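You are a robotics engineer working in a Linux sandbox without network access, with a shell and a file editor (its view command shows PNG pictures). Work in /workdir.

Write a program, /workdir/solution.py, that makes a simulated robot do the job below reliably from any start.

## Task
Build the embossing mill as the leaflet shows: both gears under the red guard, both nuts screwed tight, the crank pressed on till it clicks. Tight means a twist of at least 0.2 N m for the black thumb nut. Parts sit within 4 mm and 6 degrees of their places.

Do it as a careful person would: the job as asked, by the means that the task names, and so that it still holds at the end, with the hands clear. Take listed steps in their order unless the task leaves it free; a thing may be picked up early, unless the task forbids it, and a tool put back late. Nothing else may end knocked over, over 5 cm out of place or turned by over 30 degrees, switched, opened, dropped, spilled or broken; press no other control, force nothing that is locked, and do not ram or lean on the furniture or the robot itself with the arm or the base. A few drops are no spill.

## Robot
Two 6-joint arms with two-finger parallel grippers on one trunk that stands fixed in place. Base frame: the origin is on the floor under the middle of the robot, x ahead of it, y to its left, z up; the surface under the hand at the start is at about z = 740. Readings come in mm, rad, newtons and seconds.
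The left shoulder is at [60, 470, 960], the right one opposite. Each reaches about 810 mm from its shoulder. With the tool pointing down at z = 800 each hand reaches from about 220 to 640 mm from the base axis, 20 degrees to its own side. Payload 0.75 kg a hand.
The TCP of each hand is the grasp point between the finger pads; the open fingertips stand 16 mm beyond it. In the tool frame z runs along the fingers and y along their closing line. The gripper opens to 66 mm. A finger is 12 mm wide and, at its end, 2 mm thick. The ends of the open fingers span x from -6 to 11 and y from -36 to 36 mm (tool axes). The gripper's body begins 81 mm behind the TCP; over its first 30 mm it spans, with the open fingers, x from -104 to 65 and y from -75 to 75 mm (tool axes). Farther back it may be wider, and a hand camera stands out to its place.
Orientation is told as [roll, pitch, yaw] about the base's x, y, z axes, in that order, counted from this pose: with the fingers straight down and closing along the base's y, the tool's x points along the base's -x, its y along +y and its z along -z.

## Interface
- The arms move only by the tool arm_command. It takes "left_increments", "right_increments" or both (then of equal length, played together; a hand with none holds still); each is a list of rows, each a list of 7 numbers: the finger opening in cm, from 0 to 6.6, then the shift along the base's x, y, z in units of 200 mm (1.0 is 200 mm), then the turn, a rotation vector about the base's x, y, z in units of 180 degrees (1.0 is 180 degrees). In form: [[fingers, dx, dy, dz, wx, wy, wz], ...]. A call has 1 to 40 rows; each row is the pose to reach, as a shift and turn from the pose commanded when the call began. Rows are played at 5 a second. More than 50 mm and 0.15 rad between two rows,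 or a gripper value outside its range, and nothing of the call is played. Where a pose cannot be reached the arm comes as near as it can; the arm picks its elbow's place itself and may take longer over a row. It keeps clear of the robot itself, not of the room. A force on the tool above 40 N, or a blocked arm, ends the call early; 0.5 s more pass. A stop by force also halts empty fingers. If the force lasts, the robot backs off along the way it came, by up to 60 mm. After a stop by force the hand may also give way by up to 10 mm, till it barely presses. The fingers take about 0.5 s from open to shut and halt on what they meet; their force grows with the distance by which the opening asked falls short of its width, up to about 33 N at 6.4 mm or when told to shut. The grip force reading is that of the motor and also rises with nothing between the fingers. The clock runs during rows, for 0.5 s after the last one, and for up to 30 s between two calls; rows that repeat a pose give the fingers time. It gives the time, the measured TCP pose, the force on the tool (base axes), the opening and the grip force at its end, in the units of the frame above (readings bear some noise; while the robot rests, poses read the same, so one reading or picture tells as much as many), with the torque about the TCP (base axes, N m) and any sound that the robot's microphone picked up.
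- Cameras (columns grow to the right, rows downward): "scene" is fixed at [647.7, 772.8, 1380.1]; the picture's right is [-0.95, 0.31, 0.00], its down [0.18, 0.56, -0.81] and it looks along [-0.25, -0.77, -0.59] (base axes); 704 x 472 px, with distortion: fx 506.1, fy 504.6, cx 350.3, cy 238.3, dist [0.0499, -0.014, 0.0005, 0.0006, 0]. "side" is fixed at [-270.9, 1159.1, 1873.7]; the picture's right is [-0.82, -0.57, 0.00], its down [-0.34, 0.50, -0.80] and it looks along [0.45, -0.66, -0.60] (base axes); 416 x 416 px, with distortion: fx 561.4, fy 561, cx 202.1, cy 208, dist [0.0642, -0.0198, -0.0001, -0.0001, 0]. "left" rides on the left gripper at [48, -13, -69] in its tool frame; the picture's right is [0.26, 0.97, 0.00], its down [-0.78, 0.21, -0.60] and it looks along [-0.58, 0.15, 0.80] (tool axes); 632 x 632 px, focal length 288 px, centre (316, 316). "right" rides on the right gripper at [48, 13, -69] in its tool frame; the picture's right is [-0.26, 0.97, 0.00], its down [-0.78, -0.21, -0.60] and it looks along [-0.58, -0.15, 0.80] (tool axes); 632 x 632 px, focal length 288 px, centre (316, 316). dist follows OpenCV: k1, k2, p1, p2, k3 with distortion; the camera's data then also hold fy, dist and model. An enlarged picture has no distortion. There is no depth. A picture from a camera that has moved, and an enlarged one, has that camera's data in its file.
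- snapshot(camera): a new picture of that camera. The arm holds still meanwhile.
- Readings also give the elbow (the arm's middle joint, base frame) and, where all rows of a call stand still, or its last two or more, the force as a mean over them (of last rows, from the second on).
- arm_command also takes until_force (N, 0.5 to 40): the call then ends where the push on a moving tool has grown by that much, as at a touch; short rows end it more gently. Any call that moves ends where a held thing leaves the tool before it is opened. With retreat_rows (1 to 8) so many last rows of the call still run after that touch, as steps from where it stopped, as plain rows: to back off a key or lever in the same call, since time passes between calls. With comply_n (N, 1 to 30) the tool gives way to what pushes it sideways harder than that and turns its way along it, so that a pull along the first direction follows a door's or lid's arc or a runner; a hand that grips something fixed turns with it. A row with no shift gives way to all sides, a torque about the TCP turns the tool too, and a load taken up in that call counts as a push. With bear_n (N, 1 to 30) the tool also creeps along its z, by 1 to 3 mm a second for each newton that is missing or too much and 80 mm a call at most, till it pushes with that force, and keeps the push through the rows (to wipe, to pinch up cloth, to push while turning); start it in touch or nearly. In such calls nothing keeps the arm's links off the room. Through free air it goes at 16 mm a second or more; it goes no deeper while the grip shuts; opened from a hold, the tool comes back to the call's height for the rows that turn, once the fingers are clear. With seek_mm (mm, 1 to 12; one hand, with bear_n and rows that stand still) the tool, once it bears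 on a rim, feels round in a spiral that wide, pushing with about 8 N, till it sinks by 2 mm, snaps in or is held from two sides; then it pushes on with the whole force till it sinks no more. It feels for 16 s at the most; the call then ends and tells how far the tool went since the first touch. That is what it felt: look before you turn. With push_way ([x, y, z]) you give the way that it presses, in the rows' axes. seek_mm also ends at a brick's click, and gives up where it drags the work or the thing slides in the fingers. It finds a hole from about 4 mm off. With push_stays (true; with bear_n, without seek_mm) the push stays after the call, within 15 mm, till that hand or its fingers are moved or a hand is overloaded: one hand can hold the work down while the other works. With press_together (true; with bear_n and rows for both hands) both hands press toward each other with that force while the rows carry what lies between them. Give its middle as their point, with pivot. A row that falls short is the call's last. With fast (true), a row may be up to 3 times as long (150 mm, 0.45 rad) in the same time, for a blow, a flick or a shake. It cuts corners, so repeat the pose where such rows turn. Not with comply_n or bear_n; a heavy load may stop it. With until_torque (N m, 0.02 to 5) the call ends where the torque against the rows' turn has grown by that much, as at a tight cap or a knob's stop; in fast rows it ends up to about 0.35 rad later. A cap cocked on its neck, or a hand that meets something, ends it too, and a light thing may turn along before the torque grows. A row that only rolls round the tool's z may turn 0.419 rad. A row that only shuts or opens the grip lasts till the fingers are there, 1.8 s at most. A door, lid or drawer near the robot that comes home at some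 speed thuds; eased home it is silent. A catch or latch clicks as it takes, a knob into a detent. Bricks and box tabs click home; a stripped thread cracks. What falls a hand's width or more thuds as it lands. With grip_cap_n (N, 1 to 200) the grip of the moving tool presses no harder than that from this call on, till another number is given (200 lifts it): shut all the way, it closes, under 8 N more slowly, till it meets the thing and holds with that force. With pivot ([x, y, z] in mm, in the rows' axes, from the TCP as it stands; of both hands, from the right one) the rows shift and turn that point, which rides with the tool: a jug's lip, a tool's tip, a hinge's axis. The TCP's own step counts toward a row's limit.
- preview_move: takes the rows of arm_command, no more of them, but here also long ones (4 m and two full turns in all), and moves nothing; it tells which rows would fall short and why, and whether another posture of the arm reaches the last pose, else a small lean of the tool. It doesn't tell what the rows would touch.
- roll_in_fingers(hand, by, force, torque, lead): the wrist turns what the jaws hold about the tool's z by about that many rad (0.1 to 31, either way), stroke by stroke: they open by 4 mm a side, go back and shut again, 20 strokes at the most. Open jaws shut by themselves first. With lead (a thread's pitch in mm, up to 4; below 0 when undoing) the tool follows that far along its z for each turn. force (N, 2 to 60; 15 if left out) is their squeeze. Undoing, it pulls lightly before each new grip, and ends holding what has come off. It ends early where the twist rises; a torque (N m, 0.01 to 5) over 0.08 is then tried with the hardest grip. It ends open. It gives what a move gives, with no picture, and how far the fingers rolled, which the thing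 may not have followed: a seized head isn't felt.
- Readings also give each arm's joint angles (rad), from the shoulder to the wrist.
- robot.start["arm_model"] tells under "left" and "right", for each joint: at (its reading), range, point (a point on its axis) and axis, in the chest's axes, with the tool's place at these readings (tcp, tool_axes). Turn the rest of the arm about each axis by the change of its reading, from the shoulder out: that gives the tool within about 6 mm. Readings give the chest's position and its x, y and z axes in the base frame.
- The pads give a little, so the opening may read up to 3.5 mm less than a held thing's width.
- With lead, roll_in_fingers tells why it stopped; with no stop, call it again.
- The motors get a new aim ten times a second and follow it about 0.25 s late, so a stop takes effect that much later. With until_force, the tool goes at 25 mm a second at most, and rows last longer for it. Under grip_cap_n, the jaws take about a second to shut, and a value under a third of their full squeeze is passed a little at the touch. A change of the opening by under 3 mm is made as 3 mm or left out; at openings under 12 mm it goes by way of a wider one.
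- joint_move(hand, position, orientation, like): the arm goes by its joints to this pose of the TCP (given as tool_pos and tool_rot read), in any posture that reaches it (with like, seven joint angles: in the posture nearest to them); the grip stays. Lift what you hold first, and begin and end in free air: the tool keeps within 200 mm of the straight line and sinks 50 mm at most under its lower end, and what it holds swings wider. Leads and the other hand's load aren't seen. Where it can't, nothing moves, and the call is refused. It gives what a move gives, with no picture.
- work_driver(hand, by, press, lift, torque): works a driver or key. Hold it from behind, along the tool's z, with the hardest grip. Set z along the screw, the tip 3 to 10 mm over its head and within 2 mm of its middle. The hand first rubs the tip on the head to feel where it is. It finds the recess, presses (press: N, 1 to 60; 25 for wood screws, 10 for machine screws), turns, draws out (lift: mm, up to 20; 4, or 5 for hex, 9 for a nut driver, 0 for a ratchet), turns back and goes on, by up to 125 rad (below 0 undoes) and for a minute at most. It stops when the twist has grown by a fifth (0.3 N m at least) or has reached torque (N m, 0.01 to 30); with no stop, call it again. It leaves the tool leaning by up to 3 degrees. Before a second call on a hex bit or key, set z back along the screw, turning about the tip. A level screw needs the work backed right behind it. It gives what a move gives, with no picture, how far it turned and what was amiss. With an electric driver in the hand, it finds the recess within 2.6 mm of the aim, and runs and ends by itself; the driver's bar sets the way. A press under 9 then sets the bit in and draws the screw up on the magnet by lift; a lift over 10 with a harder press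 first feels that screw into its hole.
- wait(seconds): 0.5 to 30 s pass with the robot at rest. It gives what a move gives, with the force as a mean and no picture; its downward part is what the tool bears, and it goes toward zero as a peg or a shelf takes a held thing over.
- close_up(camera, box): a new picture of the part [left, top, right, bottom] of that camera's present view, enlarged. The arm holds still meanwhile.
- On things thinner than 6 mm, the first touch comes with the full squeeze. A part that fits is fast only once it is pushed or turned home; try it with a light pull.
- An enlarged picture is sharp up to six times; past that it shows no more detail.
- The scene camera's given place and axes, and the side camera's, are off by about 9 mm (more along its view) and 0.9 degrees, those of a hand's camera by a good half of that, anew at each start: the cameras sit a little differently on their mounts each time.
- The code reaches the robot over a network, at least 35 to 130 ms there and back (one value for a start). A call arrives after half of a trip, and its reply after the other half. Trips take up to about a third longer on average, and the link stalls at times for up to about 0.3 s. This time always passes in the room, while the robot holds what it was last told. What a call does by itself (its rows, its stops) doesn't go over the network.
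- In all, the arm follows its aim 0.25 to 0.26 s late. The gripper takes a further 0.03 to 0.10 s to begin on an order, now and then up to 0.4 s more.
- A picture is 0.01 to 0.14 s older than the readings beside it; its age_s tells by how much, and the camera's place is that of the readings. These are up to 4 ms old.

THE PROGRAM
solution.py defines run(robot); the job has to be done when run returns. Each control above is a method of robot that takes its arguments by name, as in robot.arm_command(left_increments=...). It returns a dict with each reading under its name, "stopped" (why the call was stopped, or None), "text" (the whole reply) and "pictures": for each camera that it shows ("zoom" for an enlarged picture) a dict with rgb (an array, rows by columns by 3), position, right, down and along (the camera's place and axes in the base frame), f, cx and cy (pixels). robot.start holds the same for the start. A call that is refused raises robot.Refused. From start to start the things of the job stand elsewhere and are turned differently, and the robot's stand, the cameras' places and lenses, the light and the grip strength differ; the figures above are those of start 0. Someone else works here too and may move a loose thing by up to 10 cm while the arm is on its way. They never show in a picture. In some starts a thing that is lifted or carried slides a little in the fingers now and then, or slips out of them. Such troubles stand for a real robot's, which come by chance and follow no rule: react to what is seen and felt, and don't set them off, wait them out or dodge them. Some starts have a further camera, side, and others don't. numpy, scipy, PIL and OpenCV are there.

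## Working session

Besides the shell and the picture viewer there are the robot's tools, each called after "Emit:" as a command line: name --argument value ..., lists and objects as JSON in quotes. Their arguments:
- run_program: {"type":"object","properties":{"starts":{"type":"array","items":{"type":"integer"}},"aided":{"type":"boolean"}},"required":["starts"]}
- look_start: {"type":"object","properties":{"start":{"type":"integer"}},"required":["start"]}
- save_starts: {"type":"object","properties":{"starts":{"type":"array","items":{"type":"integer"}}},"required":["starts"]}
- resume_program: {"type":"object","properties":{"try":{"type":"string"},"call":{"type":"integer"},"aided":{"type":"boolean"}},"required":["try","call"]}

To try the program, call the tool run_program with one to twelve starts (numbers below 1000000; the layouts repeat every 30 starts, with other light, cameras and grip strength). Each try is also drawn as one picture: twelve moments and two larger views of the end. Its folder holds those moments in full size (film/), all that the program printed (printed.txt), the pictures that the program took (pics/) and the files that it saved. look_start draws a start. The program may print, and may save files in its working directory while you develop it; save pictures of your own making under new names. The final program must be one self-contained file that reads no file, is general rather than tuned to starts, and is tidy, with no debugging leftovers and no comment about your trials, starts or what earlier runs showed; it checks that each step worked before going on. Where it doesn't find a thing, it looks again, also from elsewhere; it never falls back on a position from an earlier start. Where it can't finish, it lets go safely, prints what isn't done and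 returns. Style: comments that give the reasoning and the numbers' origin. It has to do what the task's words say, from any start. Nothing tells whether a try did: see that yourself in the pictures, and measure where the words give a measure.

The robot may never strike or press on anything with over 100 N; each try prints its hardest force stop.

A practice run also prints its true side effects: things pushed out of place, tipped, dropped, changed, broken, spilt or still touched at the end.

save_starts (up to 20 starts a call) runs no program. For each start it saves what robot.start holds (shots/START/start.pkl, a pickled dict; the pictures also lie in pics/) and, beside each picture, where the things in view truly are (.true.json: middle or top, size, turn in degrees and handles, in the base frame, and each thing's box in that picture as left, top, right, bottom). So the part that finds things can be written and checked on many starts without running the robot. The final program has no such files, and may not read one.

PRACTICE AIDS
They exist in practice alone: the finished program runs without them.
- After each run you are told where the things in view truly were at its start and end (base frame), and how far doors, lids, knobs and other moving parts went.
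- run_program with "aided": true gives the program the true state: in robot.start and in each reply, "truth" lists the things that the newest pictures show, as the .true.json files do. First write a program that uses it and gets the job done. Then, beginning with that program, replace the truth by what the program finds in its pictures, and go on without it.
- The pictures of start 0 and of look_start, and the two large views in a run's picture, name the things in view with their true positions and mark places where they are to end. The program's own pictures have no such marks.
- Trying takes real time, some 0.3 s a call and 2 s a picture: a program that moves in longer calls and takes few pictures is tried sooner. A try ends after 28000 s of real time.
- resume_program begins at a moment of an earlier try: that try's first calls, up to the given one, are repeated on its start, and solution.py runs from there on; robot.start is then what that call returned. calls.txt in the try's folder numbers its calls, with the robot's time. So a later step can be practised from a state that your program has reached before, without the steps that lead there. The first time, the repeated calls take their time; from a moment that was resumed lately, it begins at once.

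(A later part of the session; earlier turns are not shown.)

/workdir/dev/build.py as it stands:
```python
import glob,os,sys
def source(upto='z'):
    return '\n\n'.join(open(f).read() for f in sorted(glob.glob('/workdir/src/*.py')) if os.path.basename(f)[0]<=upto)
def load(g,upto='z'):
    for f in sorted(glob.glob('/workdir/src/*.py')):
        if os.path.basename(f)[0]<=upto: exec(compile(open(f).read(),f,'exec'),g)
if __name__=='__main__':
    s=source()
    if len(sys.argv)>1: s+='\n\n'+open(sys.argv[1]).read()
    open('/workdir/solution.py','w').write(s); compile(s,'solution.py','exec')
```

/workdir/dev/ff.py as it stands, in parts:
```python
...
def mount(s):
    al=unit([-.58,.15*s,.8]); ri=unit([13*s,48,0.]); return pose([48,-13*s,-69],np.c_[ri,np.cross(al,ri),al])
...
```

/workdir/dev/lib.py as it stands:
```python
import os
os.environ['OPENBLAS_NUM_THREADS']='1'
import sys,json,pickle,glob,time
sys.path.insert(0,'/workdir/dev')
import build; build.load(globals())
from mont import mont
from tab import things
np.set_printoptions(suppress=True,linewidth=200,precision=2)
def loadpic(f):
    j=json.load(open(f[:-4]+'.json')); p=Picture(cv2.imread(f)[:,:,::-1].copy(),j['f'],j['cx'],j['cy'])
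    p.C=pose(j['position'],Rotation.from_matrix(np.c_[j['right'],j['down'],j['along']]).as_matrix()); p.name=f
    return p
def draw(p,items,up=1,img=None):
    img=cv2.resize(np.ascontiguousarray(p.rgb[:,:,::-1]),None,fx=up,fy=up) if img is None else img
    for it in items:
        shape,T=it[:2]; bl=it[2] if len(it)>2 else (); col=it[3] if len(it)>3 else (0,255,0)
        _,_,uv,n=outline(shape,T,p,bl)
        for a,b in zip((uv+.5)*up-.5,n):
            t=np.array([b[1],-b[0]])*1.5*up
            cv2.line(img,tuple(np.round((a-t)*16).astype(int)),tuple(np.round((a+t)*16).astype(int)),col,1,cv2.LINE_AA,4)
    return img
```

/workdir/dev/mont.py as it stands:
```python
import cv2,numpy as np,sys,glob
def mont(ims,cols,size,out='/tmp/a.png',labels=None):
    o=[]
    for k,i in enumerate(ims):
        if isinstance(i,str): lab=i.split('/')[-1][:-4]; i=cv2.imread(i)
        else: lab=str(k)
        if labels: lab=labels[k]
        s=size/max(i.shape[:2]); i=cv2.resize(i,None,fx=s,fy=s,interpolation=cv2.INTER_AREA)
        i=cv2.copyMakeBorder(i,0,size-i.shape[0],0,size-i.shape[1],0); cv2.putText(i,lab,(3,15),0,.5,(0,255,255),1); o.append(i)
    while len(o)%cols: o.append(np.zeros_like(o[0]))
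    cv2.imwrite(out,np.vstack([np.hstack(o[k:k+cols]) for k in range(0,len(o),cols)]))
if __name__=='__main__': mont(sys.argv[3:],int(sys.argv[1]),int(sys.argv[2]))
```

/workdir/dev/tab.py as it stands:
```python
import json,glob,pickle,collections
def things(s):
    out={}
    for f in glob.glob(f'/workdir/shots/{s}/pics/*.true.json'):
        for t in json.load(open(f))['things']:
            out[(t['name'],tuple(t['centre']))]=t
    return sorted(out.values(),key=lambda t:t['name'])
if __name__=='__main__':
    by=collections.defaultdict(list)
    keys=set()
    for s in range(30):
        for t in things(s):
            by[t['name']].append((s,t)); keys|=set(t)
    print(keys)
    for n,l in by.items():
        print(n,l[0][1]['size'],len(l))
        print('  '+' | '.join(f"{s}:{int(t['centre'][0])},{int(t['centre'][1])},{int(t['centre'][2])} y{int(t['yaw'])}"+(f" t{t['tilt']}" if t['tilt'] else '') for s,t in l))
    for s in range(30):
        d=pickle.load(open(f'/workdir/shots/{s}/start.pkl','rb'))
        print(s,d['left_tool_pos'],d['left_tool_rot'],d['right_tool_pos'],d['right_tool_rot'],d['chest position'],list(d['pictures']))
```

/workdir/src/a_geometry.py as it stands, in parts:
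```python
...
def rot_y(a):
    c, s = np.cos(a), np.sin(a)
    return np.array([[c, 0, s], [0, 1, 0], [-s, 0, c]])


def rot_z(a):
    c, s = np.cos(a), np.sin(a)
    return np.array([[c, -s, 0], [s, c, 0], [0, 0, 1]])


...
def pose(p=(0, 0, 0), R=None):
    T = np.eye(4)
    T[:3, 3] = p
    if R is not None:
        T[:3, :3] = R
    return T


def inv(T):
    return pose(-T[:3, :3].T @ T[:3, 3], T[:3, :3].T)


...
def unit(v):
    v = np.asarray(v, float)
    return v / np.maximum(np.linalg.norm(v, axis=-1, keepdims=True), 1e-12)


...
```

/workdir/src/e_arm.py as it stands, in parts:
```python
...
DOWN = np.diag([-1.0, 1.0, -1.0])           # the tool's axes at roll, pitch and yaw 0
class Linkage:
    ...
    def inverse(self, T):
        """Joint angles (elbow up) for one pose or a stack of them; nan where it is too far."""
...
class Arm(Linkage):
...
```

Emit:
run_program --starts '[1,15,21]'

```text
start 1: the program crashed; ended at 57 s after 39 calls; force stops 0; side effects: none; picture: runs/013_start1/film.png
truly, at the start (base frame, mm): mill base middle [568.0, -47.0, 798.0], turned -86.0 degrees; bronze bearing middle [434.0, 168.0, 755.0], turned -135.0 degrees; bronze bearing middle [548.0, 150.0, 755.0], turned 116.0 degrees; black spacer bearing middle [302.0, 96.0, 755.0], turned -96.0 degrees; black spacer bearing middle [499.0, 265.0, 763.0], turned 175.0 degrees; white top bearing middle [433.0, 247.0, 757.0], turned 86.0 degrees; white top bearing middle [546.0, 248.0, 757.0], turned -37.0 degrees; plain steel roller middle [456.0, -300.0, 769.0], turned -179.0 degrees; engraved brass roller middle [523.0, -308.0, 769.0], turned -179.0 degrees; top plate middle [610.0, -287.0, 760.0], turned -89.0 degrees; feed table middle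 [642.0, 354.0, 778.0], turned 139.0 degrees; feed table middle [530.0, 335.0, 778.0], turned 159.0 degrees; gear guard middle [601.0, 112.0, 797.0], turned 16.0 degrees; black thumb nut middle [310.0, 157.0, 747.0], turned 180.0 degrees; black thumb nut middle [601.0, 288.0, 755.0], turned 169.0 degrees; crank middle [612.0, -418.0, 758.0], turned 1.0 degrees
truly, at the end (base frame, mm): mill base middle [568.0, -47.0, 798.0], turned -86.0 degrees; bronze bearing middle [434.0, 168.0, 755.0], turned -135.0 degrees; bronze bearing middle [548.0, 150.0, 755.0], turned 116.0 degrees; black spacer bearing middle [346.0, 348.0, 755.0], turned -113.0 degrees; black spacer bearing middle [499.0, 265.0, 763.0], turned 175.0 degrees; white top bearing middle [433.0, 247.0, 757.0], turned 86.0 degrees; white top bearing middle [546.0, 248.0, 757.0], turned -37.0 degrees; plain steel roller middle [456.0, -300.0, 769.0], turned -179.0 degrees; engraved brass roller middle [523.0, -308.0, 769.0], turned -179.0 degrees; top plate middle [610.0, -287.0, 760.0], turned -89.0 degrees; feed table middle [642.0, 354.0, 778.0], turned 139.0 degrees; feed table middle [530.0, 335.0, 778.0], turned 159.0 degrees; gear guard middle [601.0, 112.0, 797.0], turned 16.0 degrees; black thumb nut middle [310.0, 157.0, 747.0], turned 180.0 degrees; black thumb nut middle [601.0, 288.0, 755.0], turned 169.0 degrees; crank middle [612.0, -418.0, 758.0], turned 1.0 degrees
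Traceback (most recent call last):
  File "solution.py", line 1629, in run
    job=Hands(robot); job.seats=leaflet(); setup(job); checkpoint(job,'setup'); drag(job); checkpoint(job,'dragged')
                                                                                ~~~~^^^^^
  File "<string>", line 78, in drag
AttributeError: 'NoneType' object has no attribute 'arm'

start 15: the program crashed; ended at 231 s after 163 calls; force stops 0; side effects: none; picture: runs/013_start15/film.png
truly, at the start (base frame, mm): mill base middle [549.0, -29.0, 798.0], turned -171.0 degrees; bronze bearing middle [362.0, 237.0, 747.0], turned -130.0 degrees; bronze bearing middle [517.0, 158.0, 755.0], turned -53.0 degrees; black spacer bearing middle [426.0, 142.0, 763.0], turned -64.0 degrees; black spacer bearing middle [491.0, 214.0, 763.0], turned -112.0 degrees; white top bearing middle [369.0, 166.0, 749.0], turned -114.0 degrees; white top bearing middle [523.0, 312.0, 757.0], turned 46.0 degrees; plain steel roller middle [426.0, -236.0, 769.0], turned 170.0 degrees; engraved brass roller middle [490.0, -257.0, 769.0], turned 170.0 degrees; top plate middle [580.0, -253.0, 760.0], turned -100.0 degrees; feed table middle [591.0, 155.0, 778.0], turned 42.0 degrees; feed table middle [632.0, 255.0, 778.0], turned -90.0 degrees; gear guard middle [563.0, 279.0, 797.0], turned -2.0 degrees; black thumb nut middle [422.0, 200.0, 755.0], turned 155.0 degrees; black thumb nut middle [668.0, 353.0, 755.0], turned -98.0 degrees; crank middle [556.0, -382.0, 758.0], turned -10.0 degrees
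truly, at the end (base frame, mm): mill base middle [297.0, 24.0, 798.0], turned -87.0 degrees; bronze bearing middle [424.0, -3.0, 747.0], turned 22.0 degrees; bronze bearing middle [427.0, 385.0, 755.0], turned 90.0 degrees; black spacer bearing middle [426.0, 142.0, 763.0], turned -64.0 degrees; black spacer bearing middle [491.0, 214.0, 763.0], turned -112.0 degrees; white top bearing middle [369.0, 166.0, 749.0], turned -114.0 degrees; white top bearing middle [523.0, 312.0, 757.0], turned 46.0 degrees; plain steel roller middle [425.0, -242.0, 769.0], turned 171.0 degrees; engraved brass roller middle [489.0, -261.0, 769.0], turned 171.0 degrees; top plate middle [579.0, -256.0, 760.0], turned -99.0 degrees; feed table middle [591.0, 155.0, 778.0], turned 42.0 degrees; feed table middle [632.0, 255.0, 778.0], turned -90.0 degrees; gear guard middle [563.0, 279.0, 797.0], turned -2.0 degrees; black thumb nut middle [422.0, 200.0, 755.0], turned 155.0 degrees; black thumb nut middle [668.0, 353.0, 755.0], turned -98.0 degrees; crank middle [557.0, -386.0, 758.0], turned -9.0 degrees
Traceback (most recent call last):
  File "solution.py", line 1636, in run
    job.pick(st.arm,t,st.grip)
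    ~~~~~~~~^^^^^^^^^^^^^^^^^^
  File "solution.py", line 1509, in pick
    self.close_on(arm, thing, g)
    ~~~~~~~~~~~~~^^^^^^^^^^^^^^^
  File "solution.py", line 1490, in close_on
    arm.settle(thing.T @ thing.kind.grips[g], 1.0)
    ~~~~~~~~~~^^^^^^^^^^^^^^^^^^^^^^^^^^^^^^^^^^^^
  File "solution.py", line 720, in settle
    stopped = self.follow(self.line(T))
  File "solution.py", line 696, in follow
    return self.play(aims, fast=fast, **options)
           ~~~~~~~~~^^^^^^^^^^^^^^^^^^^^^^^^^^^^
  File "solution.py", line 673, in play
    reply = self.read(self.robot.arm_command(**{self.name + '_increments': rows}, **options))
                      ~~~~~~~~~~~~~~~~~~~~~~^^^^^^^^^^^^^^^^^^^^^^^^^^^^^^^^^^^^^^^^^^^^^^^^
  File "<string>", line 12, in g
Refused: row 5 steps farther than a row can; nothing moved

start 21: the program crashed; ended at 29 s after 18 calls; force stops 0; side effects: none; picture: runs/013_start21/film.png
truly, at the start (base frame, mm): mill base middle [576.0, -84.0, 798.0], turned 82.0 degrees; bronze bearing middle [469.0, 182.0, 755.0], turned 94.0 degrees; bronze bearing middle [575.0, 230.0, 755.0], turned 132.0 degrees; black spacer bearing middle [427.0, 243.0, 763.0], turned 6.0 degrees; black spacer bearing middle [508.0, 234.0, 763.0], turned 61.0 degrees; white top bearing middle [363.0, 134.0, 749.0], turned 81.0 degrees; white top bearing middle [519.0, 153.0, 757.0], turned 12.0 degrees; plain steel roller middle [426.0, -284.0, 769.0], turned 176.0 degrees; engraved brass roller middle [493.0, -298.0, 769.0], turned 176.0 degrees; top plate middle [581.0, -286.0, 760.0], turned -94.0 degrees; feed table middle [598.0, 302.0, 778.0], turned -76.0 degrees; feed table middle [640.0, 195.0, 778.0], turned -100.0 degrees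; gear guard middle [646.0, 74.0, 797.0], turned -110.0 degrees; black thumb nut middle [295.0, 151.0, 747.0], turned -61.0 degrees; black thumb nut middle [540.0, 347.0, 755.0], turned -177.0 degrees; crank middle [570.0, -417.0, 758.0], turned -4.0 degrees
truly, at the end (base frame, mm): mill base middle [576.0, -84.0, 798.0], turned 82.0 degrees; bronze bearing middle [469.0, 182.0, 755.0], turned 94.0 degrees; bronze bearing middle [575.0, 230.0, 755.0], turned 132.0 degrees; black spacer bearing middle [427.0, 243.0, 763.0], turned 6.0 degrees; black spacer bearing middle [508.0, 234.0, 763.0], turned 61.0 degrees; white top bearing middle [363.0, 134.0, 749.0], turned 81.0 degrees; white top bearing middle [519.0, 153.0, 757.0], turned 12.0 degrees; plain steel roller middle [426.0, -284.0, 769.0], turned 176.0 degrees; engraved brass roller middle [493.0, -298.0, 769.0], turned 176.0 degrees; top plate middle [581.0, -286.0, 760.0], turned -94.0 degrees; feed table middle [598.0, 302.0, 778.0], turned -76.0 degrees; feed table middle [640.0, 195.0, 778.0], turned -100.0 degrees; gear guard middle [646.0, 74.0, 797.0], turned -110.0 degrees; black thumb nut middle [295.0, 151.0, 747.0], turned -61.0 degrees; black thumb nut middle [540.0, 347.0, 755.0], turned -177.0 degrees; crank middle [570.0, -417.0, 758.0], turned -4.0 degrees
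Traceback (most recent call last):
  File "solution.py", line 1629, in run
    job=Hands(robot); job.seats=leaflet(); setup(job); checkpoint(job,'setup'); drag(job); checkpoint(job,'dragged')
                                                                                ~~~~^^^^^
  File "<string>", line 78, in drag
AttributeError: 'NoneType' object has no attribute 'arm'
```

```bash
cd /workdir; cat runs/013_start1/log.txt; echo; cat runs/013_start21/log.txt; echo; cut -c1-200 runs/013_start15/log.txt
```

```text
0 mount 0.88 
1 mount 0.79 
3 travel [ 4.3 -5.0 -2.6] [ -0.4 -31.8  45.5  -1.9 -16.5   2.0]  
4 base 0.81 928 #1
4    surprise 1.05 [566.9 -54.4 -86.1] 
5 travel [ 0.5 -1.5 -1.3] [-0.3 -7.8 10.0 -3.1 -4.2  0.6]  
6 base 0.81 805 #2
6    surprise 4.1 [568.0 -53.3 -85.2] 
7 travel [0.4 1.8 0.0] [ 3.0  3.5 -6.0 -1.6  1.2 -2.9]  
8 base 0.77 927 #3
8    surprise 11.45 [568.5 -53.9 -85.3] 
10 travel [ 4.4 -2.4  1.3] [ 9.3 -3.0  7.0 -2.4  1.3  4.7]  
11 base 0.8 883 #4
11    surprise 0.67 [570.3 -54.4 -85.1] 
12 travel [-0.3  1.0 -0.3] [-1.7 -1.5  1.2 -0.9  0.3  0.8]  
13 base 0.78 832 #5
13    surprise 5.36 [568.0 -54.9 -85.5] 
14 travel [ 0.5  0.3 -0.5] [ 0.8 -2.6  2.6 -1.4 -0.4 -0.2]  
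15 base 0.78 851 #6
15    surprise 6.69 [568.9 -54.8 -85.4] 
15 CHECKPOINT setup 25.0 3 
17 travel [-4.6 -2.7 -0.2] [-15.9   2.9  -5.4   8.8   6.4 -17.2]  
18 find spacer 0.67 [ 0.3 -0.6 -1.0] [0.0 0.0 1.0] #7
19 travel [ 0.0  0.9 -0.2] [ 1.1  1.8 -4.1  0.1  2.3  0.6]  
20 see spacer 0.71 [-0.0  1.8 -0.0] [-0.2  0.1  0.3] [302.3  97.2 754.0] #8
22 see spacer 0.66 [-0.6 -0.1  0.5] [ 0.1 -0.1 -0.1] [301.6  97.1 754.5] #9
23 settle [ 0.3 -0.4 -1.2] [0.0 0.1 0.2] [ 0.4 -4.6  3.7 -1.1 -0.4 -3.2]  
24 settle [-0.8  1.8 -2.6] [0.1 0.0 0.2] [ 0.4 -1.6 -8.3  0.9  8.6 -3.2]  
25 settle [-0.4 -1.5 -0.1] [-0.2  0.0  0.2] [-1.6 -1.6  2.7 -3.1  1.6 -3.2]  
26 gap 19.9 20.8 
28 held 0.65 [ 1.4  0.2 -0.3] [-0.3  0.5 -0.2] 19.9 #10
29 travel [-1.9 -0.7 -0.8] [-6.5  1.5 -6.5  4.7  5.5 -9.7]  
30 held 0.67 [-0.1 -0.1  0.8] [ 0.1 -2.6  0.0] 19.9 #11
31 settle [-2.4  0.6 -3.1] [ 0.1  0.3 -0.1] [-0.5 -6.3 -6.7 -1.7  7.9  1.9]  
32 settle [-1.7  0.0 -0.9] [-0.1  0.2  0.0] [-0.5 -0.3 -4.7 -3.7  2.9  1.9]  
33 settle [-2.3  0.3 -0.7] [ 0.0  0.4 -0.1] [-0.5 -0.3 -3.7 -3.7 -3.1  3.9]  
37 see spacer 0.67 [ 2.8 -0.6 -2.2] [0.1 0.6 0.1] [345.2 349.1 754.3] #12
38 travel [-3.5 -3.7  2.8] [-15.2   7.2   0.7   3.6  -0.9 -15.9]  
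39 find nut 0.57 [-0.9  0.8  1.6] [-0.0  0.0  1.0] #13

0 mount 0.88 
1 mount 0.82 
3 travel [ 0.3 -0.3 -7.3] [ -0.6  -2.0 -18.7   1.9  13.0  -3.3]  
4 base 0.79 881 #1
4    surprise 1.93 [579.6 -70.1  82.9] 
5 travel [ 1.0 -0.5  2.6] [ 0.6  0.2  6.6  0.4 -1.4 -1.5]  
6 base 0.75 847 #2
6    surprise 6.33 [578.3 -70.5  81.9] 
7 travel [ 0.6 -0.4 -0.8] [-0.1 -4.3  5.3  0.9 -0.8  0.8]  
8 base 0.75 842 #3
8    surprise 10.55 [578.5 -70.7  82.1] 
10 travel [ 1.4 -0.2  0.7] [-0.2  0.1  0.3  6.6  5.7 -9.0]  
11 base 0.83 931 #4
11    surprise 1.18 [577.9 -70.2  81.9] 
12 travel [-0.1  0.8  1.4] [-1.1  0.9  2.6 -0.4 -1.5 -1.5]  
13 base 0.81 916 #5
13    surprise 10.11 [577.5 -69.8  81.9] 
14 travel [ 0.2  0.3 -0.5] [-0.0 -2.3  2.2 -0.9 -1.2 -3.2]  
15 base 0.31 763 #6
15 CHECKPOINT setup 24.2 4 
17 travel [ 1.0  0.6 -0.6] [ 1.5 -3.0  1.9  5.2 -2.0 -1.5]  
18 find nut 0.58 [-1.3  2.8  0.4] [ 0.0 -0.0  1.0] #7

0 mount 0.83 
1 mount 0.79 
3 travel [ 2.7  0.2 -6.6] [ 4.1 -7.7 -9.3 -2.0 16.3  5.6]  
4 base 0.83 878 #1
4    surprise 2.66 [ 533.8  -33.3 -172.0] 
5 travel [ 0.2 -0.6 -1.9] [ 0.2 -5.6  4.2 -2.9 -1.9 -1.3]  
6 base 0.77 849 #2
6    surprise 2.37 [ 535.3  -32.1 -170.8] 
7 travel [ 1.0 -0.4  0.1] [ 0.3 -1.7  2.2 -0.1  3.0 -3.0]  
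8 base 0.77 824 #3
8    surprise 11.23 [ 535.5  -32.9 -170.9] 
10 travel [3.0 2.7 0.8] [-0.6 -8.3 11.8  0.8  5.7 -2.2]  
11 base 0.78 896 #4
11    surprise 1.18 [ 538.3  -29.9 -170.6] 
12 travel [ 0.7  0.0 -0.9] [-0.0 -2.3  0.7  1.8  2.1 -2.1]  
13 base 0.78 808 #5
13    surprise 5.23 [ 539.6  -29.4 -170.4] 
14 travel [-1.1  1.6 -0.2] [-3.9 -1.9  2.1  1.5 -1.0 -2.4]  
15 base 0.76 897 #6
15    surprise 15.98 [ 539.7  -29.6 -170.4] 
15 CHECKPOINT setup 24.3 3 
15 pull right [44.0  0.0] [-7.1 -7.1] 7 7 47.8 22.5 
16 travel [-0.5  0.2 -0.7] [-0.6  1.6 -5.8  0.6  6.4 -2.1]  
17 base 0.76 783 #7
17    surprise 4.55 [ 539.7  -29.7 -170.4] 
19 settle [ 0.3  0.7 -1.5] [ 0.1 -0.1  0.1] [-0.2 -3.6  1.5  0.6  4.6  0.4]  
20 settle [-0.6 -0.3 -1.9] [-0.1  0.2 -0.1] [-0.2 -3.6  1.5 -1.4 -2.4 -1.6]  
21 settle [ 0.6  0.7 -0.1] [-0.0 -0.1  0.1] [-0.2 -3.6  6.5  0.6 -2.4  1.4]  
22 gap 48.4 47.8 
23   pulled [-2.1 -0.5 -0.1] [10.8  8.2 -0.1] 48.4 [ 502.7  -58.6 -161.8]  
24 base 0.76 500 #8
24    surprise 0.54 [ 506.7  -58.1 -161.9] 
25   pulled [-2.6 -4.3 -1.3] [19.7 21.5  0.8] 48.4 [ 491.8  -70.2 -159.0]  
26 base 0.76 497 #9
26    surprise 0.59 [ 495.5  -64.8 -158.3] 
30 base 0.76 782 #10
30    surprise 1.07 [ 495.7  -64.7 -158.2] 
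30 pull left [-44.0   0.0] [-8.7  5.0] 18 18 13.4 33.75 
32 travel [ 2.5  0.1 -2.2] [ 2.4 -7.9  6.0 -1.3  5.1 -1.9]  
33 base 0.77 731 #11
33    surprise 1.55 [ 495.7  -65.1 -158.2] 
35 settle [-0.9  0.1 -2.6] [0.1 0.0 0.1] [-1.4 -0.8 -6.8  0.4  7.1 -1.2]  
36 settle [-0.4 -1.0 -0.1] [-0.2  0.0  0.2] [-1.4 -0.8  0.2 -1.6  3.1 -3.2]  
37 settle [ 0.3 -0.9 -1.2] [-0.2 -0.2  0.2] [-1.4 -2.8  0.2  0.4  8.1 -3.2]  
38 gap 13.9 13.4 
39   pulled [-4.6  0.3 -0.3] [ 23.7 -19.2  -0.7] 13.9 [ 460.7  -47.7 -144.4]  
40 base 0.8 344 #12
40    surprise 0.64 [ 467.0  -50.0 -143.9] 
41   pulled [-3.7  1.2 -1.0] [ 17.3 -14.6   1.1] 13.9 [ 433.7  -30.3 -129.9]  
42 base 0.8 350 #13
42    surprise 0.83 [ 438.8  -33.0 -130.4] 
43   pulled [-2.1  2.3 -1.9] [ 14.5 -10.7  -0.8] 13.9 [ 406.0  -10.8 -116.9]  
44 base 0.82 349 #14
44    surprise 0.85 [ 409.9  -14.3 -117.3] 
45   pulled [-3.3  2.4 -2.2] [ 14.9 -11.8  -1.0] 13.9 [ 390.0    0.2 -109.9]  
46 base 0.82 347 #15
46    surprise 1.36 [ 394.7   -3.3 -110.4] 
50 base 0.81 640 #16
50    surprise 1.11 [ 395.6   -3.4 -110.3] 
50 pull left [-44.0   0.0] [-10.0   0.0] 11 11 47.8 11.25 
51 travel [ 1.2 -0.2 -2.0] [ 0.7 -6.8  5.7  1.7 -0.4  1.4]  
52 base 0.74 920 #17
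52    surprise 7.18 [ 394.7   -3.0 -110.3] 
54 settle [-1.4  1.4 -3.6] [ 0.3  0.4 -0.0] [ 0.4 -5.2 -2.4 -1.8 -2.1  1.4]  
55 settle [ 0.2 -0.7 -0.6] [-0.3 -0.1  0.1] [ 0.4 -0.2 -2.4 -3.8  6.9  1.4]  
56 gap 48.4 47.8 
57   pulled [-6.4 -2.3 -0.7] [11.6  6.6  0.8] 48.4 [354.3  -5.4 -97.4]  
58 base 0.68 718 #18
58    surprise 2.23 [362.0  -3.8 -97.6] 
59   pulled [-5.7 -1.3 -0.2] [18.1 -3.3 -0.1] 48.4 [322.2  -4.0 -84.3]  
60 base 0.7 716 #19
60    surprise 1.42 [329.1  -3.8 -84.7] 
61   pulled [-6.2 -1.7 -0.1] [20.1 -5.6 -0.2] 48.6 [321.1  -3.6 -82.0]  
62 base 0.7 720 #20
62    surprise 1.37 [327.6  -3.0 -83.8] 
66 base 0.76 899 #21
66    surprise 1.15 [327.8  -2.3 -83.6] 
66 pull left [-44.0   0.0] [-7.1  7.1] 3 3 47.8 0.0 
67 travel [-0.7 -1.3 -0.1] [-1.7 -2.1  3.2 -2.4  0.0 -1.0]  
68 base 0.72 923 #22
68    surprise 1.96 [327.8  -2.2 -83.7] 
70 settle [-0.5  0.9 -2.4] [ 0.3  0.1 -0.0] [-0.6 -4.4 -0.5  2.2 -0.8 -1.2]  
71 settle [-0.4 -0.3 -1.3] [-0.0  0.0  0.1] [-0.6 -2.4 -0.5 -0.8  3.2 -1.2]  
72 settle [-1.1  0.2 -1.3] [0.1 0.2 0.1] [-0.6 -2.4 -0.5 -2.8 -0.8 -1.2]  
73 gap 48.4 47.8 
74   pulled [-2.1  4.5 -1.1] [ 12.1 -15.9  -0.3] 48.4 [310.3  19.5 -78.8]  
75 base 0.64 757 #23
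75    surprise 2.39 [314.2  15.3 -79.1] 
79 base 0.71 911 #24
79    surprise 0.92 [314.6  15.2 -79.1] 
79 pull right [44.0  0.0] [-10.0   0.0] 3 3 47.8 0.0 
81 travel [-0.8  1.3 -3.8] [-1.1 -6.4 -1.8 -3.9  8.3 -0.2]  
82 base 0.74 829 #25
82    surprise 11.53 [313.8  15.5 -79.2] 
84 settle [ 0.2  0.7 -2.2] [-0.0  0.0  0.2] [-0.2 -6.6  4.4  0.0  1.4  3.2]  
85 settle [-0.3 -0.2 -2.6] [-0.1  0.1 -0.2] [-0.2 -4.6 -0.6  0.0  3.4 -3.8]  
86 settle [-0.6 -0.1 -1.8] [ 0.2 -0.0  0.3] [-0.2  0.4 -7.6 -2.0 10.4  5.2]  
87 gap 48.4 47.8 
88   pulled [-4.1  1.9 -0.9] [17.3  3.8  0.3] 48.4 [291.2  16.3 -88.9]  
89 base 0.7 573 #26
89    surprise 1.39 [295.0  13.8 -87.0] 
93 base 0.75 777 #27
93    surprise 0.57 [295.3  13.8 -87.1] 
93 CHECKPOINT dragged 127.0 11 
95 travel [ 2.7 -1.9 -3.1] [  0.2 -13.5  11.2  -1.0   3.4   1.8]  
96 find bronze 0.61 [-0.3  1.7 -2.7] [ 0.0 -0.0 -1.0] #28
96 PLAN bronze 7.27 left False 
97 travel [ 0.6  0.5 -1.6] [ 1.3 -5.4  4.3 -0.3 -2.3 -3.3]  
98 see bronze 0.71 [-0.9  1.7  2.7] [ 0.0 -0.5 -0.1] [515.7 161.4 755.0] #29
100 see bronze 0.68 [ 0.1 -0.3  0.2] [-0.0 -0.0 -0.1] [515.8 161.1 755.2] #30
101 settle [-1.6  0.2 -2.1] [ 0.1 -0.0 -0.1] [-2.6 -1.3 -6.6  3.7  2.9 -7.0]  
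102 settle [-1.3  1.0 -2.3] [ 0.2  0.1 -0.1] [-0.6 -1.3 -6.6  1.7  2.9 -3.0]  
103 settle [0.3 0.4 0.2] [ 0.1 -0.3  0.2] [-0.6 -1.3  0.4  5.7 -3.1 -7.0]  
104 gap 20.0 20.8 
106 held 0.54 [-0.9  0.1  1.2] [ 1.0  3.3 -1.2] 20.0 #31
107 travel [ 0.1  0.6 -2.3] [ 1.8 -5.3  1.8 -3.4 -2.2  2.4]  
108 held 0.64 [ 0.1  0.1 -0.0] [ 0.2  0.1 -0.2] 20.0 #32
109 settle [-0.6  1.3 -2.4] [0.2 0.3 0.1] [ 1.1 -2.4 -2.3  1.6 -0.7 -3.6]  
110 settle [-0.6 -0.3 -1.4] [0.0 0.2 0.1] [-0.9 -2.4 -0.3 -2.4  1.3 -1.6]  
114 see bronze 0.58 [-1.1  0.8 -2.8] [ 0.6 -0.2 -1.4] [479.7   1.3 751.8] #33
115 travel [ 1.2  0.1 -0.9] [ 1.0 -5.5  3.7  3.6 -0.8 -6.1]  
116 find bronze 0.7 [-0.4  0.9 -2.3] [-0.0 -0.0 -1.0] #34
116 PLAN bronze 9.35 left False 
117 travel [-0.2 -0.6 -1.7] [-0.1 -2.9 -1.6 -2.9  5.8 -1.7]  
118 see bronze 0.63 [-1.0  0.8  0.1] [-0.7  0.0  0.0] [360.6 238.6 744.8] #35
120 see bronze 0.58 [-0.3 -0.3  0.3] [ 0.9  0.5 -0.3] [360.3 238.3 745.1] #36
121 settle [-0.9  1.1 -2.0] [ 0.1  0.4 -0.2] [ 1.4 -5.6  0.4 -1.6 -2.0  6.3]  
122 settle [-0.3  0.3 -2.0] [ 0.1  0.0 -0.1] [-0.6 -4.6 -0.6  1.4  4.0 -0.7]  
123 settle [-0.2  0.0 -2.1] [ 0.0 -0.0  0.1] [-0.6 -4.6 -0.6  0.4  5.0 -2.7]  
124 gap 20.0 20.8 
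126 held 0.57 [2.3 0.0 0.1] [-0.5  2.4 -0.6] 20.0 #37
127 travel [ 0.6  0.2 -2.8] [-0.1 -5.2  0.5  3.7  4.3 -6.2]  
128 held 0.68 [ 0.2  0.0 -0.6] [ 0.3 -2.1  0.4] 20.0 #38
129 settle [-2.1  0.1 -2.5] [0.2 0.1 0.0] [-3.2 -2.4 -3.6  1.7  1.5 -4.6]  
130 settle [-0.0 -0.0 -1.2] [-0.1  0.2  0.2] [ 0.8 -2.4  0.4 -3.3  1.5 -1.6]  
134 see bronze 0.65 [ 0.8  0.3 -4.8] [4.2 2.2 0.6] [420.6   0.2 743.1] #39
135 travel [ 0.1 -1.0  3.1] [-1.2  5.8 -1.8  0.7  4.7  0.4]  
136 find bronze 0.69 [ 3.1 -1.7 -0.6] [-0.0 -1.0  0.0] #40
136 PLAN bronze 4.03 left False 
137 travel [-1.8  0.2 -2.4] [-0.5 -2.8 -3.6 -3.9 -2.1  1.6]  
138 see bronze 0.68 [-2.2 -0.5  3.4] [ 0.7 -0.4 -0.2] [480.6  -0.9 754.5] #41
140 see bronze 0.59 [-0.1  0.2  0.2] [-0.5  0.1 -0.2] [480.5  -0.7 754.7] #42
141 settle [ 0.7  0.5 -2.2] [-0.1  0.0  0.0] [ 1.8 -5.6  2.2 -5.4  0.7  6.7]  
142 settle [-1.1 -1.1 -0.6] [-0.1  0.1  0.0] [-2.2 -1.6  0.2 -3.4  0.7 -0.3]  
143 settle [-1.4 -0.7 -1.3] [-0.0  0.2  0.1] [-2.2 -1.6 -1.8 -3.4  1.7 -0.3]  
144 gap 20.2 20.8 
146 held 0.62 [ 1.1 -0.0 -0.9] [ 0.1 -0.5 -0.1] 20.2 #43
147 travel [-0.5  0.1  0.5] [-0.0  3.4 -4.5 -0.0  2.2  0.3]  
148 held 0.63 [ 0.3 -0.0 -0.4] [ 0.7 -0.3  0.1] 20.2 #44
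149 settle [-2.4  1.1 -2.8] [ 0.0  0.4 -0.0] [ 1.2 -3.8 -7.4  1.1  4.0  2.2]  
150 settle [-2.5  1.1 -1.9] [ 0.1  0.6 -0.1] [ 1.2 -3.8 -5.4  1.1 -1.0  2.2]  
151 settle [-1.9  0.2 -2.1] [ 0.1  0.3 -0.1] [-0.8 -2.8 -5.4  1.1  3.0  0.2]  
155 see bronze 0.58 [ 0.9 -1.2 -1.6] [0.6 0.5 0.1] [424.1 388.3 753.7] #45
156 travel [-53.0   2.5 -79.0] [  -61.1   739.1 -1232.0    90.5  1532.4   148.2]  
157 find bronze 0.78 [-0.6  0.8 -4.4] [ 0.0 -0.1 -1.0] #46
157 PLAN bronze 9.69 left False 
158 travel [ -16.2  -11.3 -144.7] [ -81.6  303.1 -854.0  103.5 1206.4 -102.3]  
159 see bronze 0.79 [0.1 0.0 0.2] [-0.1 -0.0 -0.0] [423.6 389.1 749.5] #47
161 see bronze 0.78 [ 0.1 -0.0 -0.0] [-0.0 -0.0  0.0] [423.7 389.1 749.5] #48
162 settle [ -21.7   -9.5 -219.3] [  1.1 -38.2   2.2] [ -81.1  147.5 -913.8  101.7 1423.9 -100.3]  
```

```bash
cd /workdir; ls runs/013_start15; sed -n 150,165p runs/013_start15/calls.txt | cut -c1-600; python3 dev/mont.py 4 400 runs/013_start15/fit/0{28,29,30,31,34,35,36,39,40,45,46,48}.jpg
```

```text
calls.txt
ck_15.pkl
ck_93.pkl
film
film.png
fit
log.txt
pics
printed.txt
solution.py
150 218.5 s arm_command
151 219.9 s arm_command
152 221.8 s arm_command
153 223.0 s arm_command
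154 224.6 s arm_command
155 224.7 s close_up
156 226.7 s arm_command
157 226.7 s close_up
158 229.1 s arm_command
159 229.2 s close_up
160 230.0 s arm_command
161 230.1 s close_up
162 230.9 s arm_command
```

View /tmp/a.png

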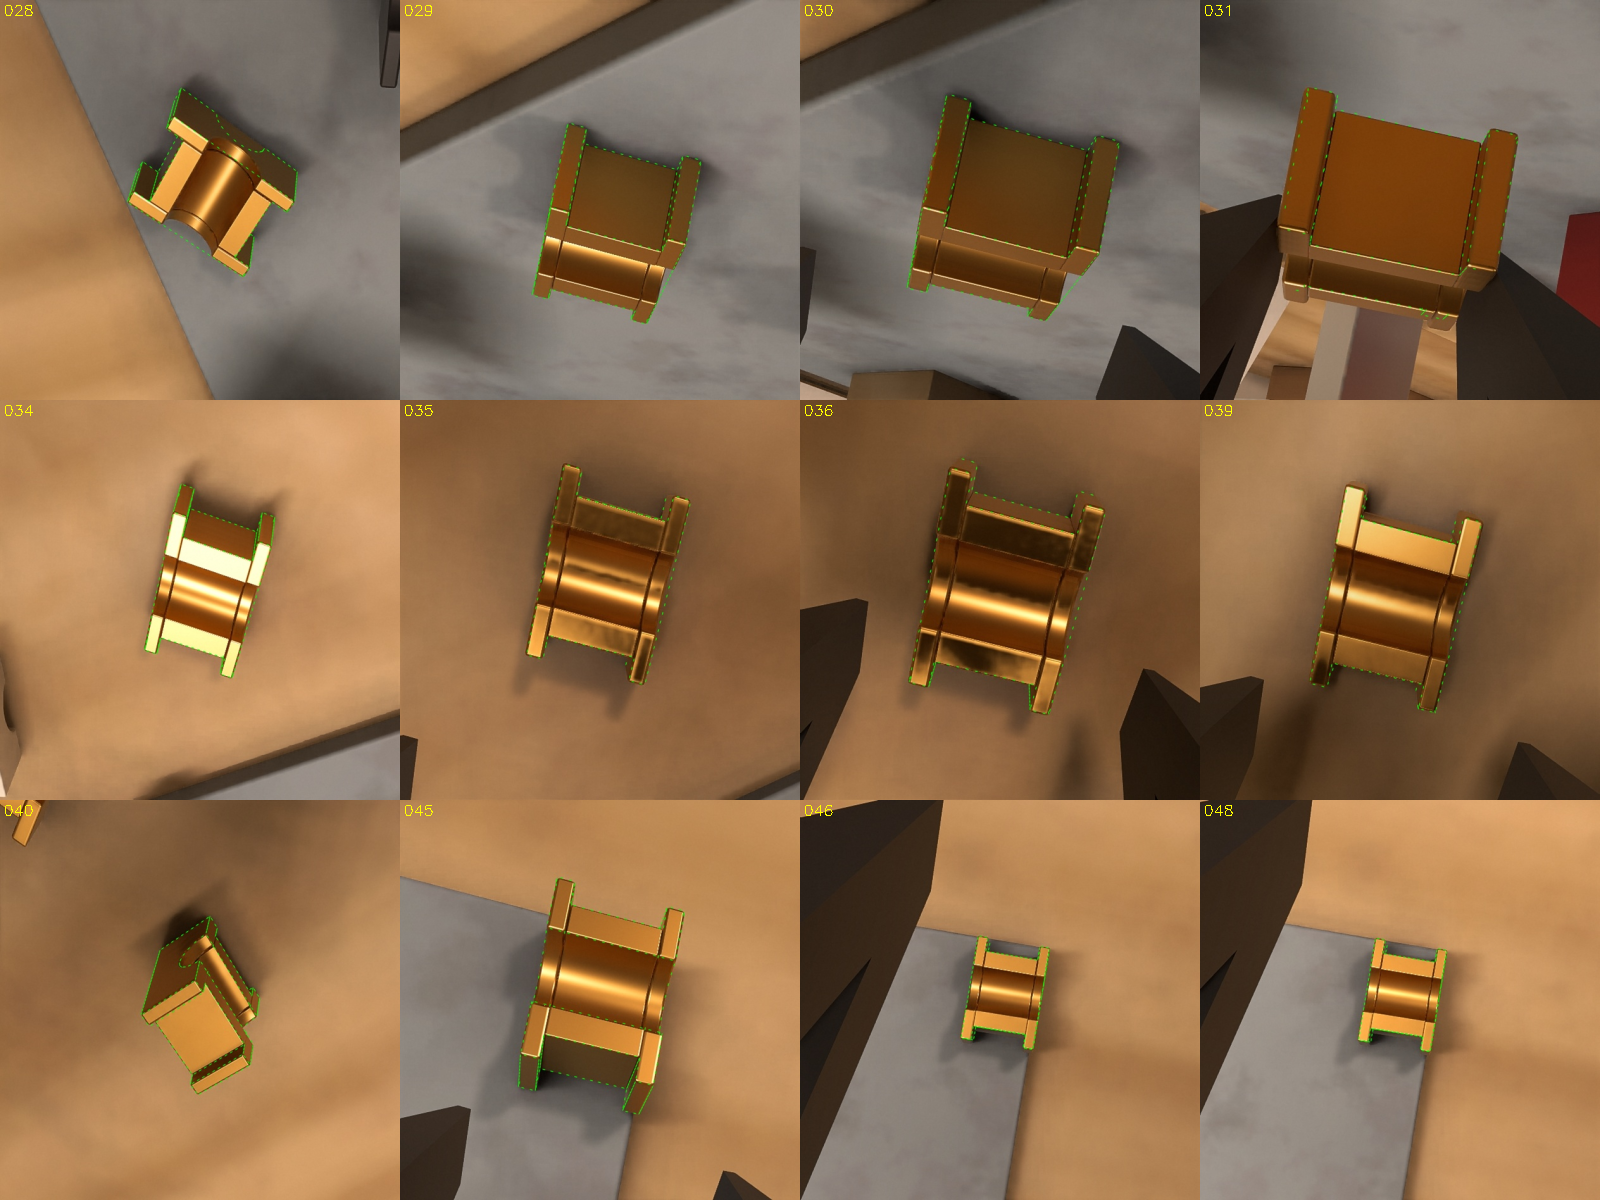

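View /workdir/runs/013_start15/film.png

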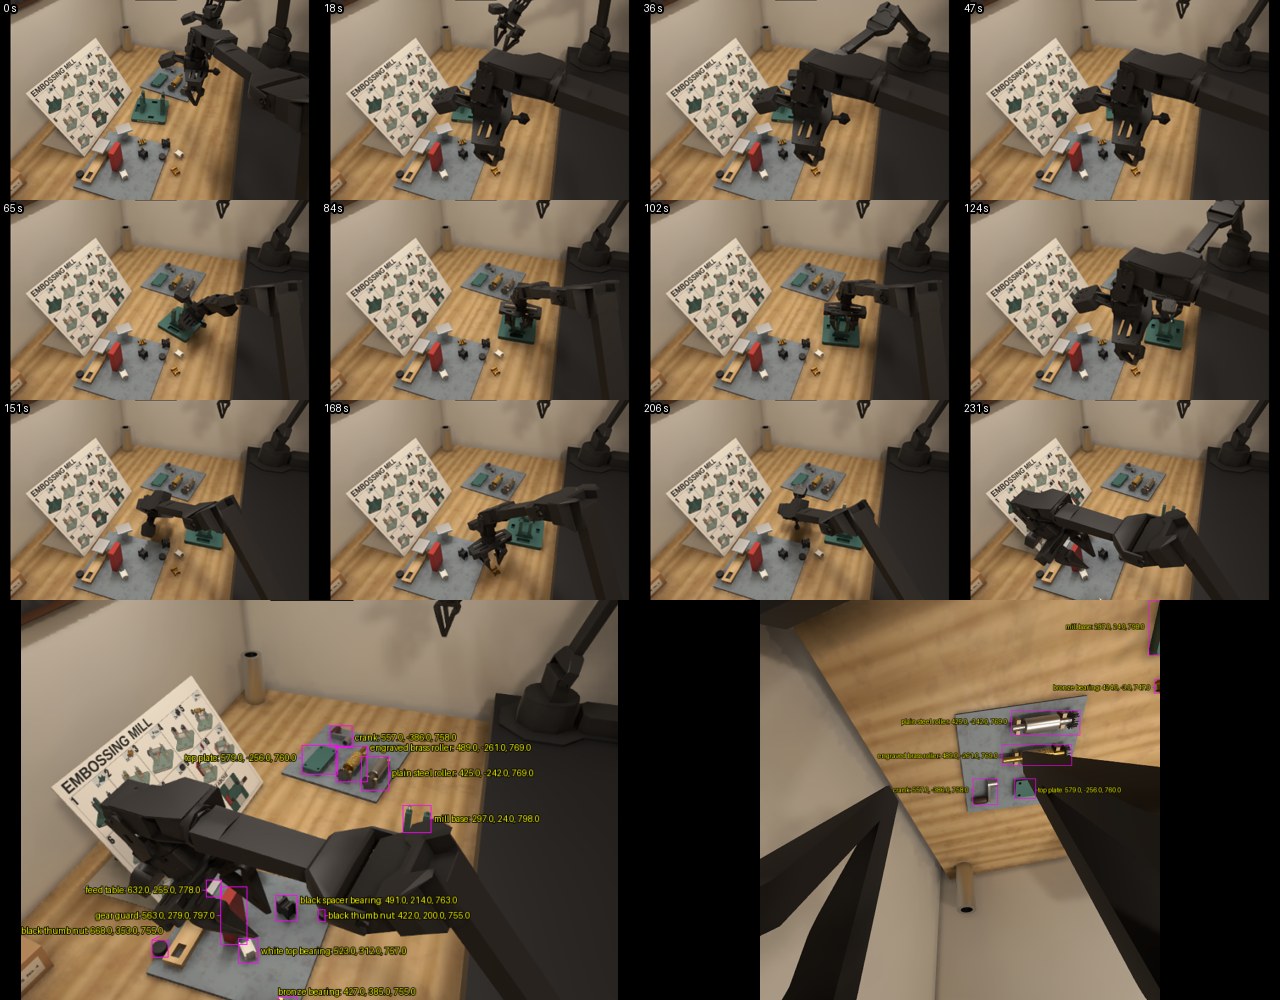

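```bash
cd /workdir; ls runs/013_start15/pics | tail -12; cat > /tmp/q1.py <<'E'
import sys; sys.path.insert(0,'/workdir/dev')
from lib import *
class R: start=pickle.load(open('/workdir/shots/15/start.pkl','rb'))
a=Arm(R,'left')
fs=sorted(glob.glob('/workdir/runs/013_start15/pics/*.png'))[-6:]
for f in fs:
    p=loadpic(f); T=p.C@inv(a.told_mount); print(f[-16:],a.inverse(T),T[:3,3],T[:3,2])
print(a.low,a.high)
p=np.array([424.1,388.3,753.7])
def view_pose(a,p,dist,tilt,roll=0,side=0):
    d=p-a.shoulder; h=np.arctan2(d[1],d[0])+side
    R=rot_z(h)@rot_y(-tilt)@rot_z(roll)@DOWN
    v=R@unit([-.15,0,1]); cam=p-v*dist
    return pose(cam-R@a.mount[:3,3],R)
for c in [(230,.3),(230,.6)]:
    T=view_pose(a,p,*c); print(a.inverse(T),T[:3,3],T[:3,2])
E
python3 /tmp/q1.py
```

```text
174_zoom.json
174_zoom.png
176_zoom.json
176_zoom.png
184_zoom.json
184_zoom.png
186_zoom.json
186_zoom.png
189_zoom.json
189_zoom.png
191_zoom.json
191_zoom.png
ics/174_zoom.png [ 0.66  0.91  1.17  0.92  0.76 -1.6 ] [484.5    0.84 810.96] [ 0.01 -0.7  -0.71]
ics/176_zoom.png [0.17 0.93 1.22 0.1  1.74 0.08] [442.5  383.19 781.52] [-0.68  0.02 -0.73]
ics/184_zoom.png [0.16 1.03 0.98 0.09 1.86 0.08] [478.79 384.64 789.54] [-0.67  0.02 -0.74]
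ics/186_zoom.png [0.16 0.66 1.   0.09 2.17 0.08] [454.57 392.15 978.68] [-0.65  0.03 -0.76]
ics/189_zoom.png [0.16 0.66 1.   0.09 2.17 0.08] [454.13 392.26 978.89] [-0.65  0.03 -0.76]
ics/191_zoom.png [0.16 0.66 1.   0.09 2.17 0.08] [454.14 392.26 978.99] [-0.65  0.03 -0.76]
[-3.05 -1.82  0.03 -3.05 -1.83 -3.05] [3.05 1.22 3.11 3.05 2.2  3.05]
[ 0.17 -0.1   2.25  0.02  0.69 -0.06] [394.2  408.33 909.18] [ 0.29 -0.06 -0.96]
[ 0.15 -0.31  2.64  0.19  0.22 -0.24] [350.83 418.07 892.32] [ 0.55 -0.12 -0.83]
```

```bash
cd /workdir; cat dev/x_step.py; cat dev/st1.py | head -40; ls runs
```

```text
import os,pickle,sys
sys.path.insert(0,'/workdir/dev')
from tab import things
def run(robot):
    s=int(os.getcwd().split('start')[-1]); t=[t for t in things(s%30) if 'base' in t['name']][0]; c=np.array(t['centre'])
    log=[]; h='left'; L=Linkage(h,robot.start)
    robot.joint_move(hand='right',position=[330,-380,1050],orientation=[0,0,0])
    p=np.array([c[0]-50,c[1]+40,900.]); robot.joint_move(hand=h,position=list(p+[0,0,40]),orientation=[0,0,0])
    def go(d,n=1,hold=0,pic=True):
        r=robot.arm_command(left_increments=[[6.6,*(np.array(d)*(i+1)/n/200),0,0,0] for i in range(n)]+[[6.6,*(np.array(d)/200),0,0,0]]*hold)
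        log.append(dict(h=h,d=d,q=np.array(r[h+'_joint angles'])[REAL_JOINTS],p=r[h+'_tool_pos'],f=r[h+'_wrist_force'],clock=r['clock']))
        if pic: z=robot.close_up(camera=h,box=[166,126,466,426])['pictures']['zoom']; log[-1]['pic']=1
    go([0,0,-40],4)
    if s==8:
        for i in range(4): go([0,0,0])
        for i in range(12): go([0,0,-.4])
        for i in range(16): go([.4,.4,0])
        for i in range(16): go([-.4,-.4,0])
        for i in range(6): go([0,0,30],3,pic=False); go([0,0,-30],3)
    else:
        for i in range(16): go([.5,-.5,0])
        for i in range(30): go([-.7,.7,0])
        for i in range(6): go([0,0,30],3,pic=False); go([0,0,-30],6,hold=3)
    pickle.dump(log,open('log.pkl','wb'))
from lib import *
np.set_printoptions(formatter=dict(float=lambda v:f'{v:5.1f}'))
for s in(8,28):
    d=pickle.load(open(f'/workdir/shots/{s}/start.pkl','rb')); log=pickle.load(open(f'/workdir/runs/011_start{s}/log.pkl','rb')); L=Linkage('left',d)
    t=[t for t in things(s) if 'base' in t['name']][0]; B=pose([*t['centre'][:2],740],rot_z(t['yaw']*DEG))@pose([10,0,0])
    M=inv(dict(pickle.load(open('/tmp/fv.pkl','rb'))[1])[f'/workdir/shots/{s}/pics/000_left.png']); S=SHAPES['base']; bl=[(FINGERS[k],inv(M)@pose([0,k*33,0]),1.) for k in(1,-1)]
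    fs=iter(sorted(glob.glob(f'/workdir/runs/011_start{s}/pics/*zoom.png'))); c=np.array([t['centre'][0]-50,t['centre'][1]+40,940.]); T=None
    for i,l in enumerate(log):
        c=c+l['d']
        if 'pic' not in l: continue
        p=loadpic(next(fs))
        if T is None: T=inv(L.forward(l['q'])@M)@B; T=search(S,[nudge(T,np.r_[0,0,z,T[:3,2]*a*DEG]) for a in(-4,0,4) for z in(-10,0,10)],p,30,bl)[0][1]; T=fit_edges(S,T,p,T,spread(10,5),bl,5).T
        f=fit_edges(S,T,p,T,spread(10,5),bl,2.5); T=f.T; W=B@inv(M@T)
        if i==0: W0=W; c0=c; print(f.score)
        if i%2==0 or i>=len(log)-12: print(i,c-c0,'true',change(W0,W)[:3],'e',(l['q']-L.inverse(pose(c,DOWN)))*1000)
003_start0
004_start12
005_start0
006_start0
006_start1
006_start2
006_start4
007_start0
007_start11
007_start2
007_start20
007_start26
007_start8
008_start0
008_start11
008_start2
008_start20
008_start26
008_start8
009_start8
010_start0
010_start17
010_start25
010_start8
011_start28
011_start8
012_start20
012_start38
012_start50
012_start8
013_start1
013_start15
013_start21
```

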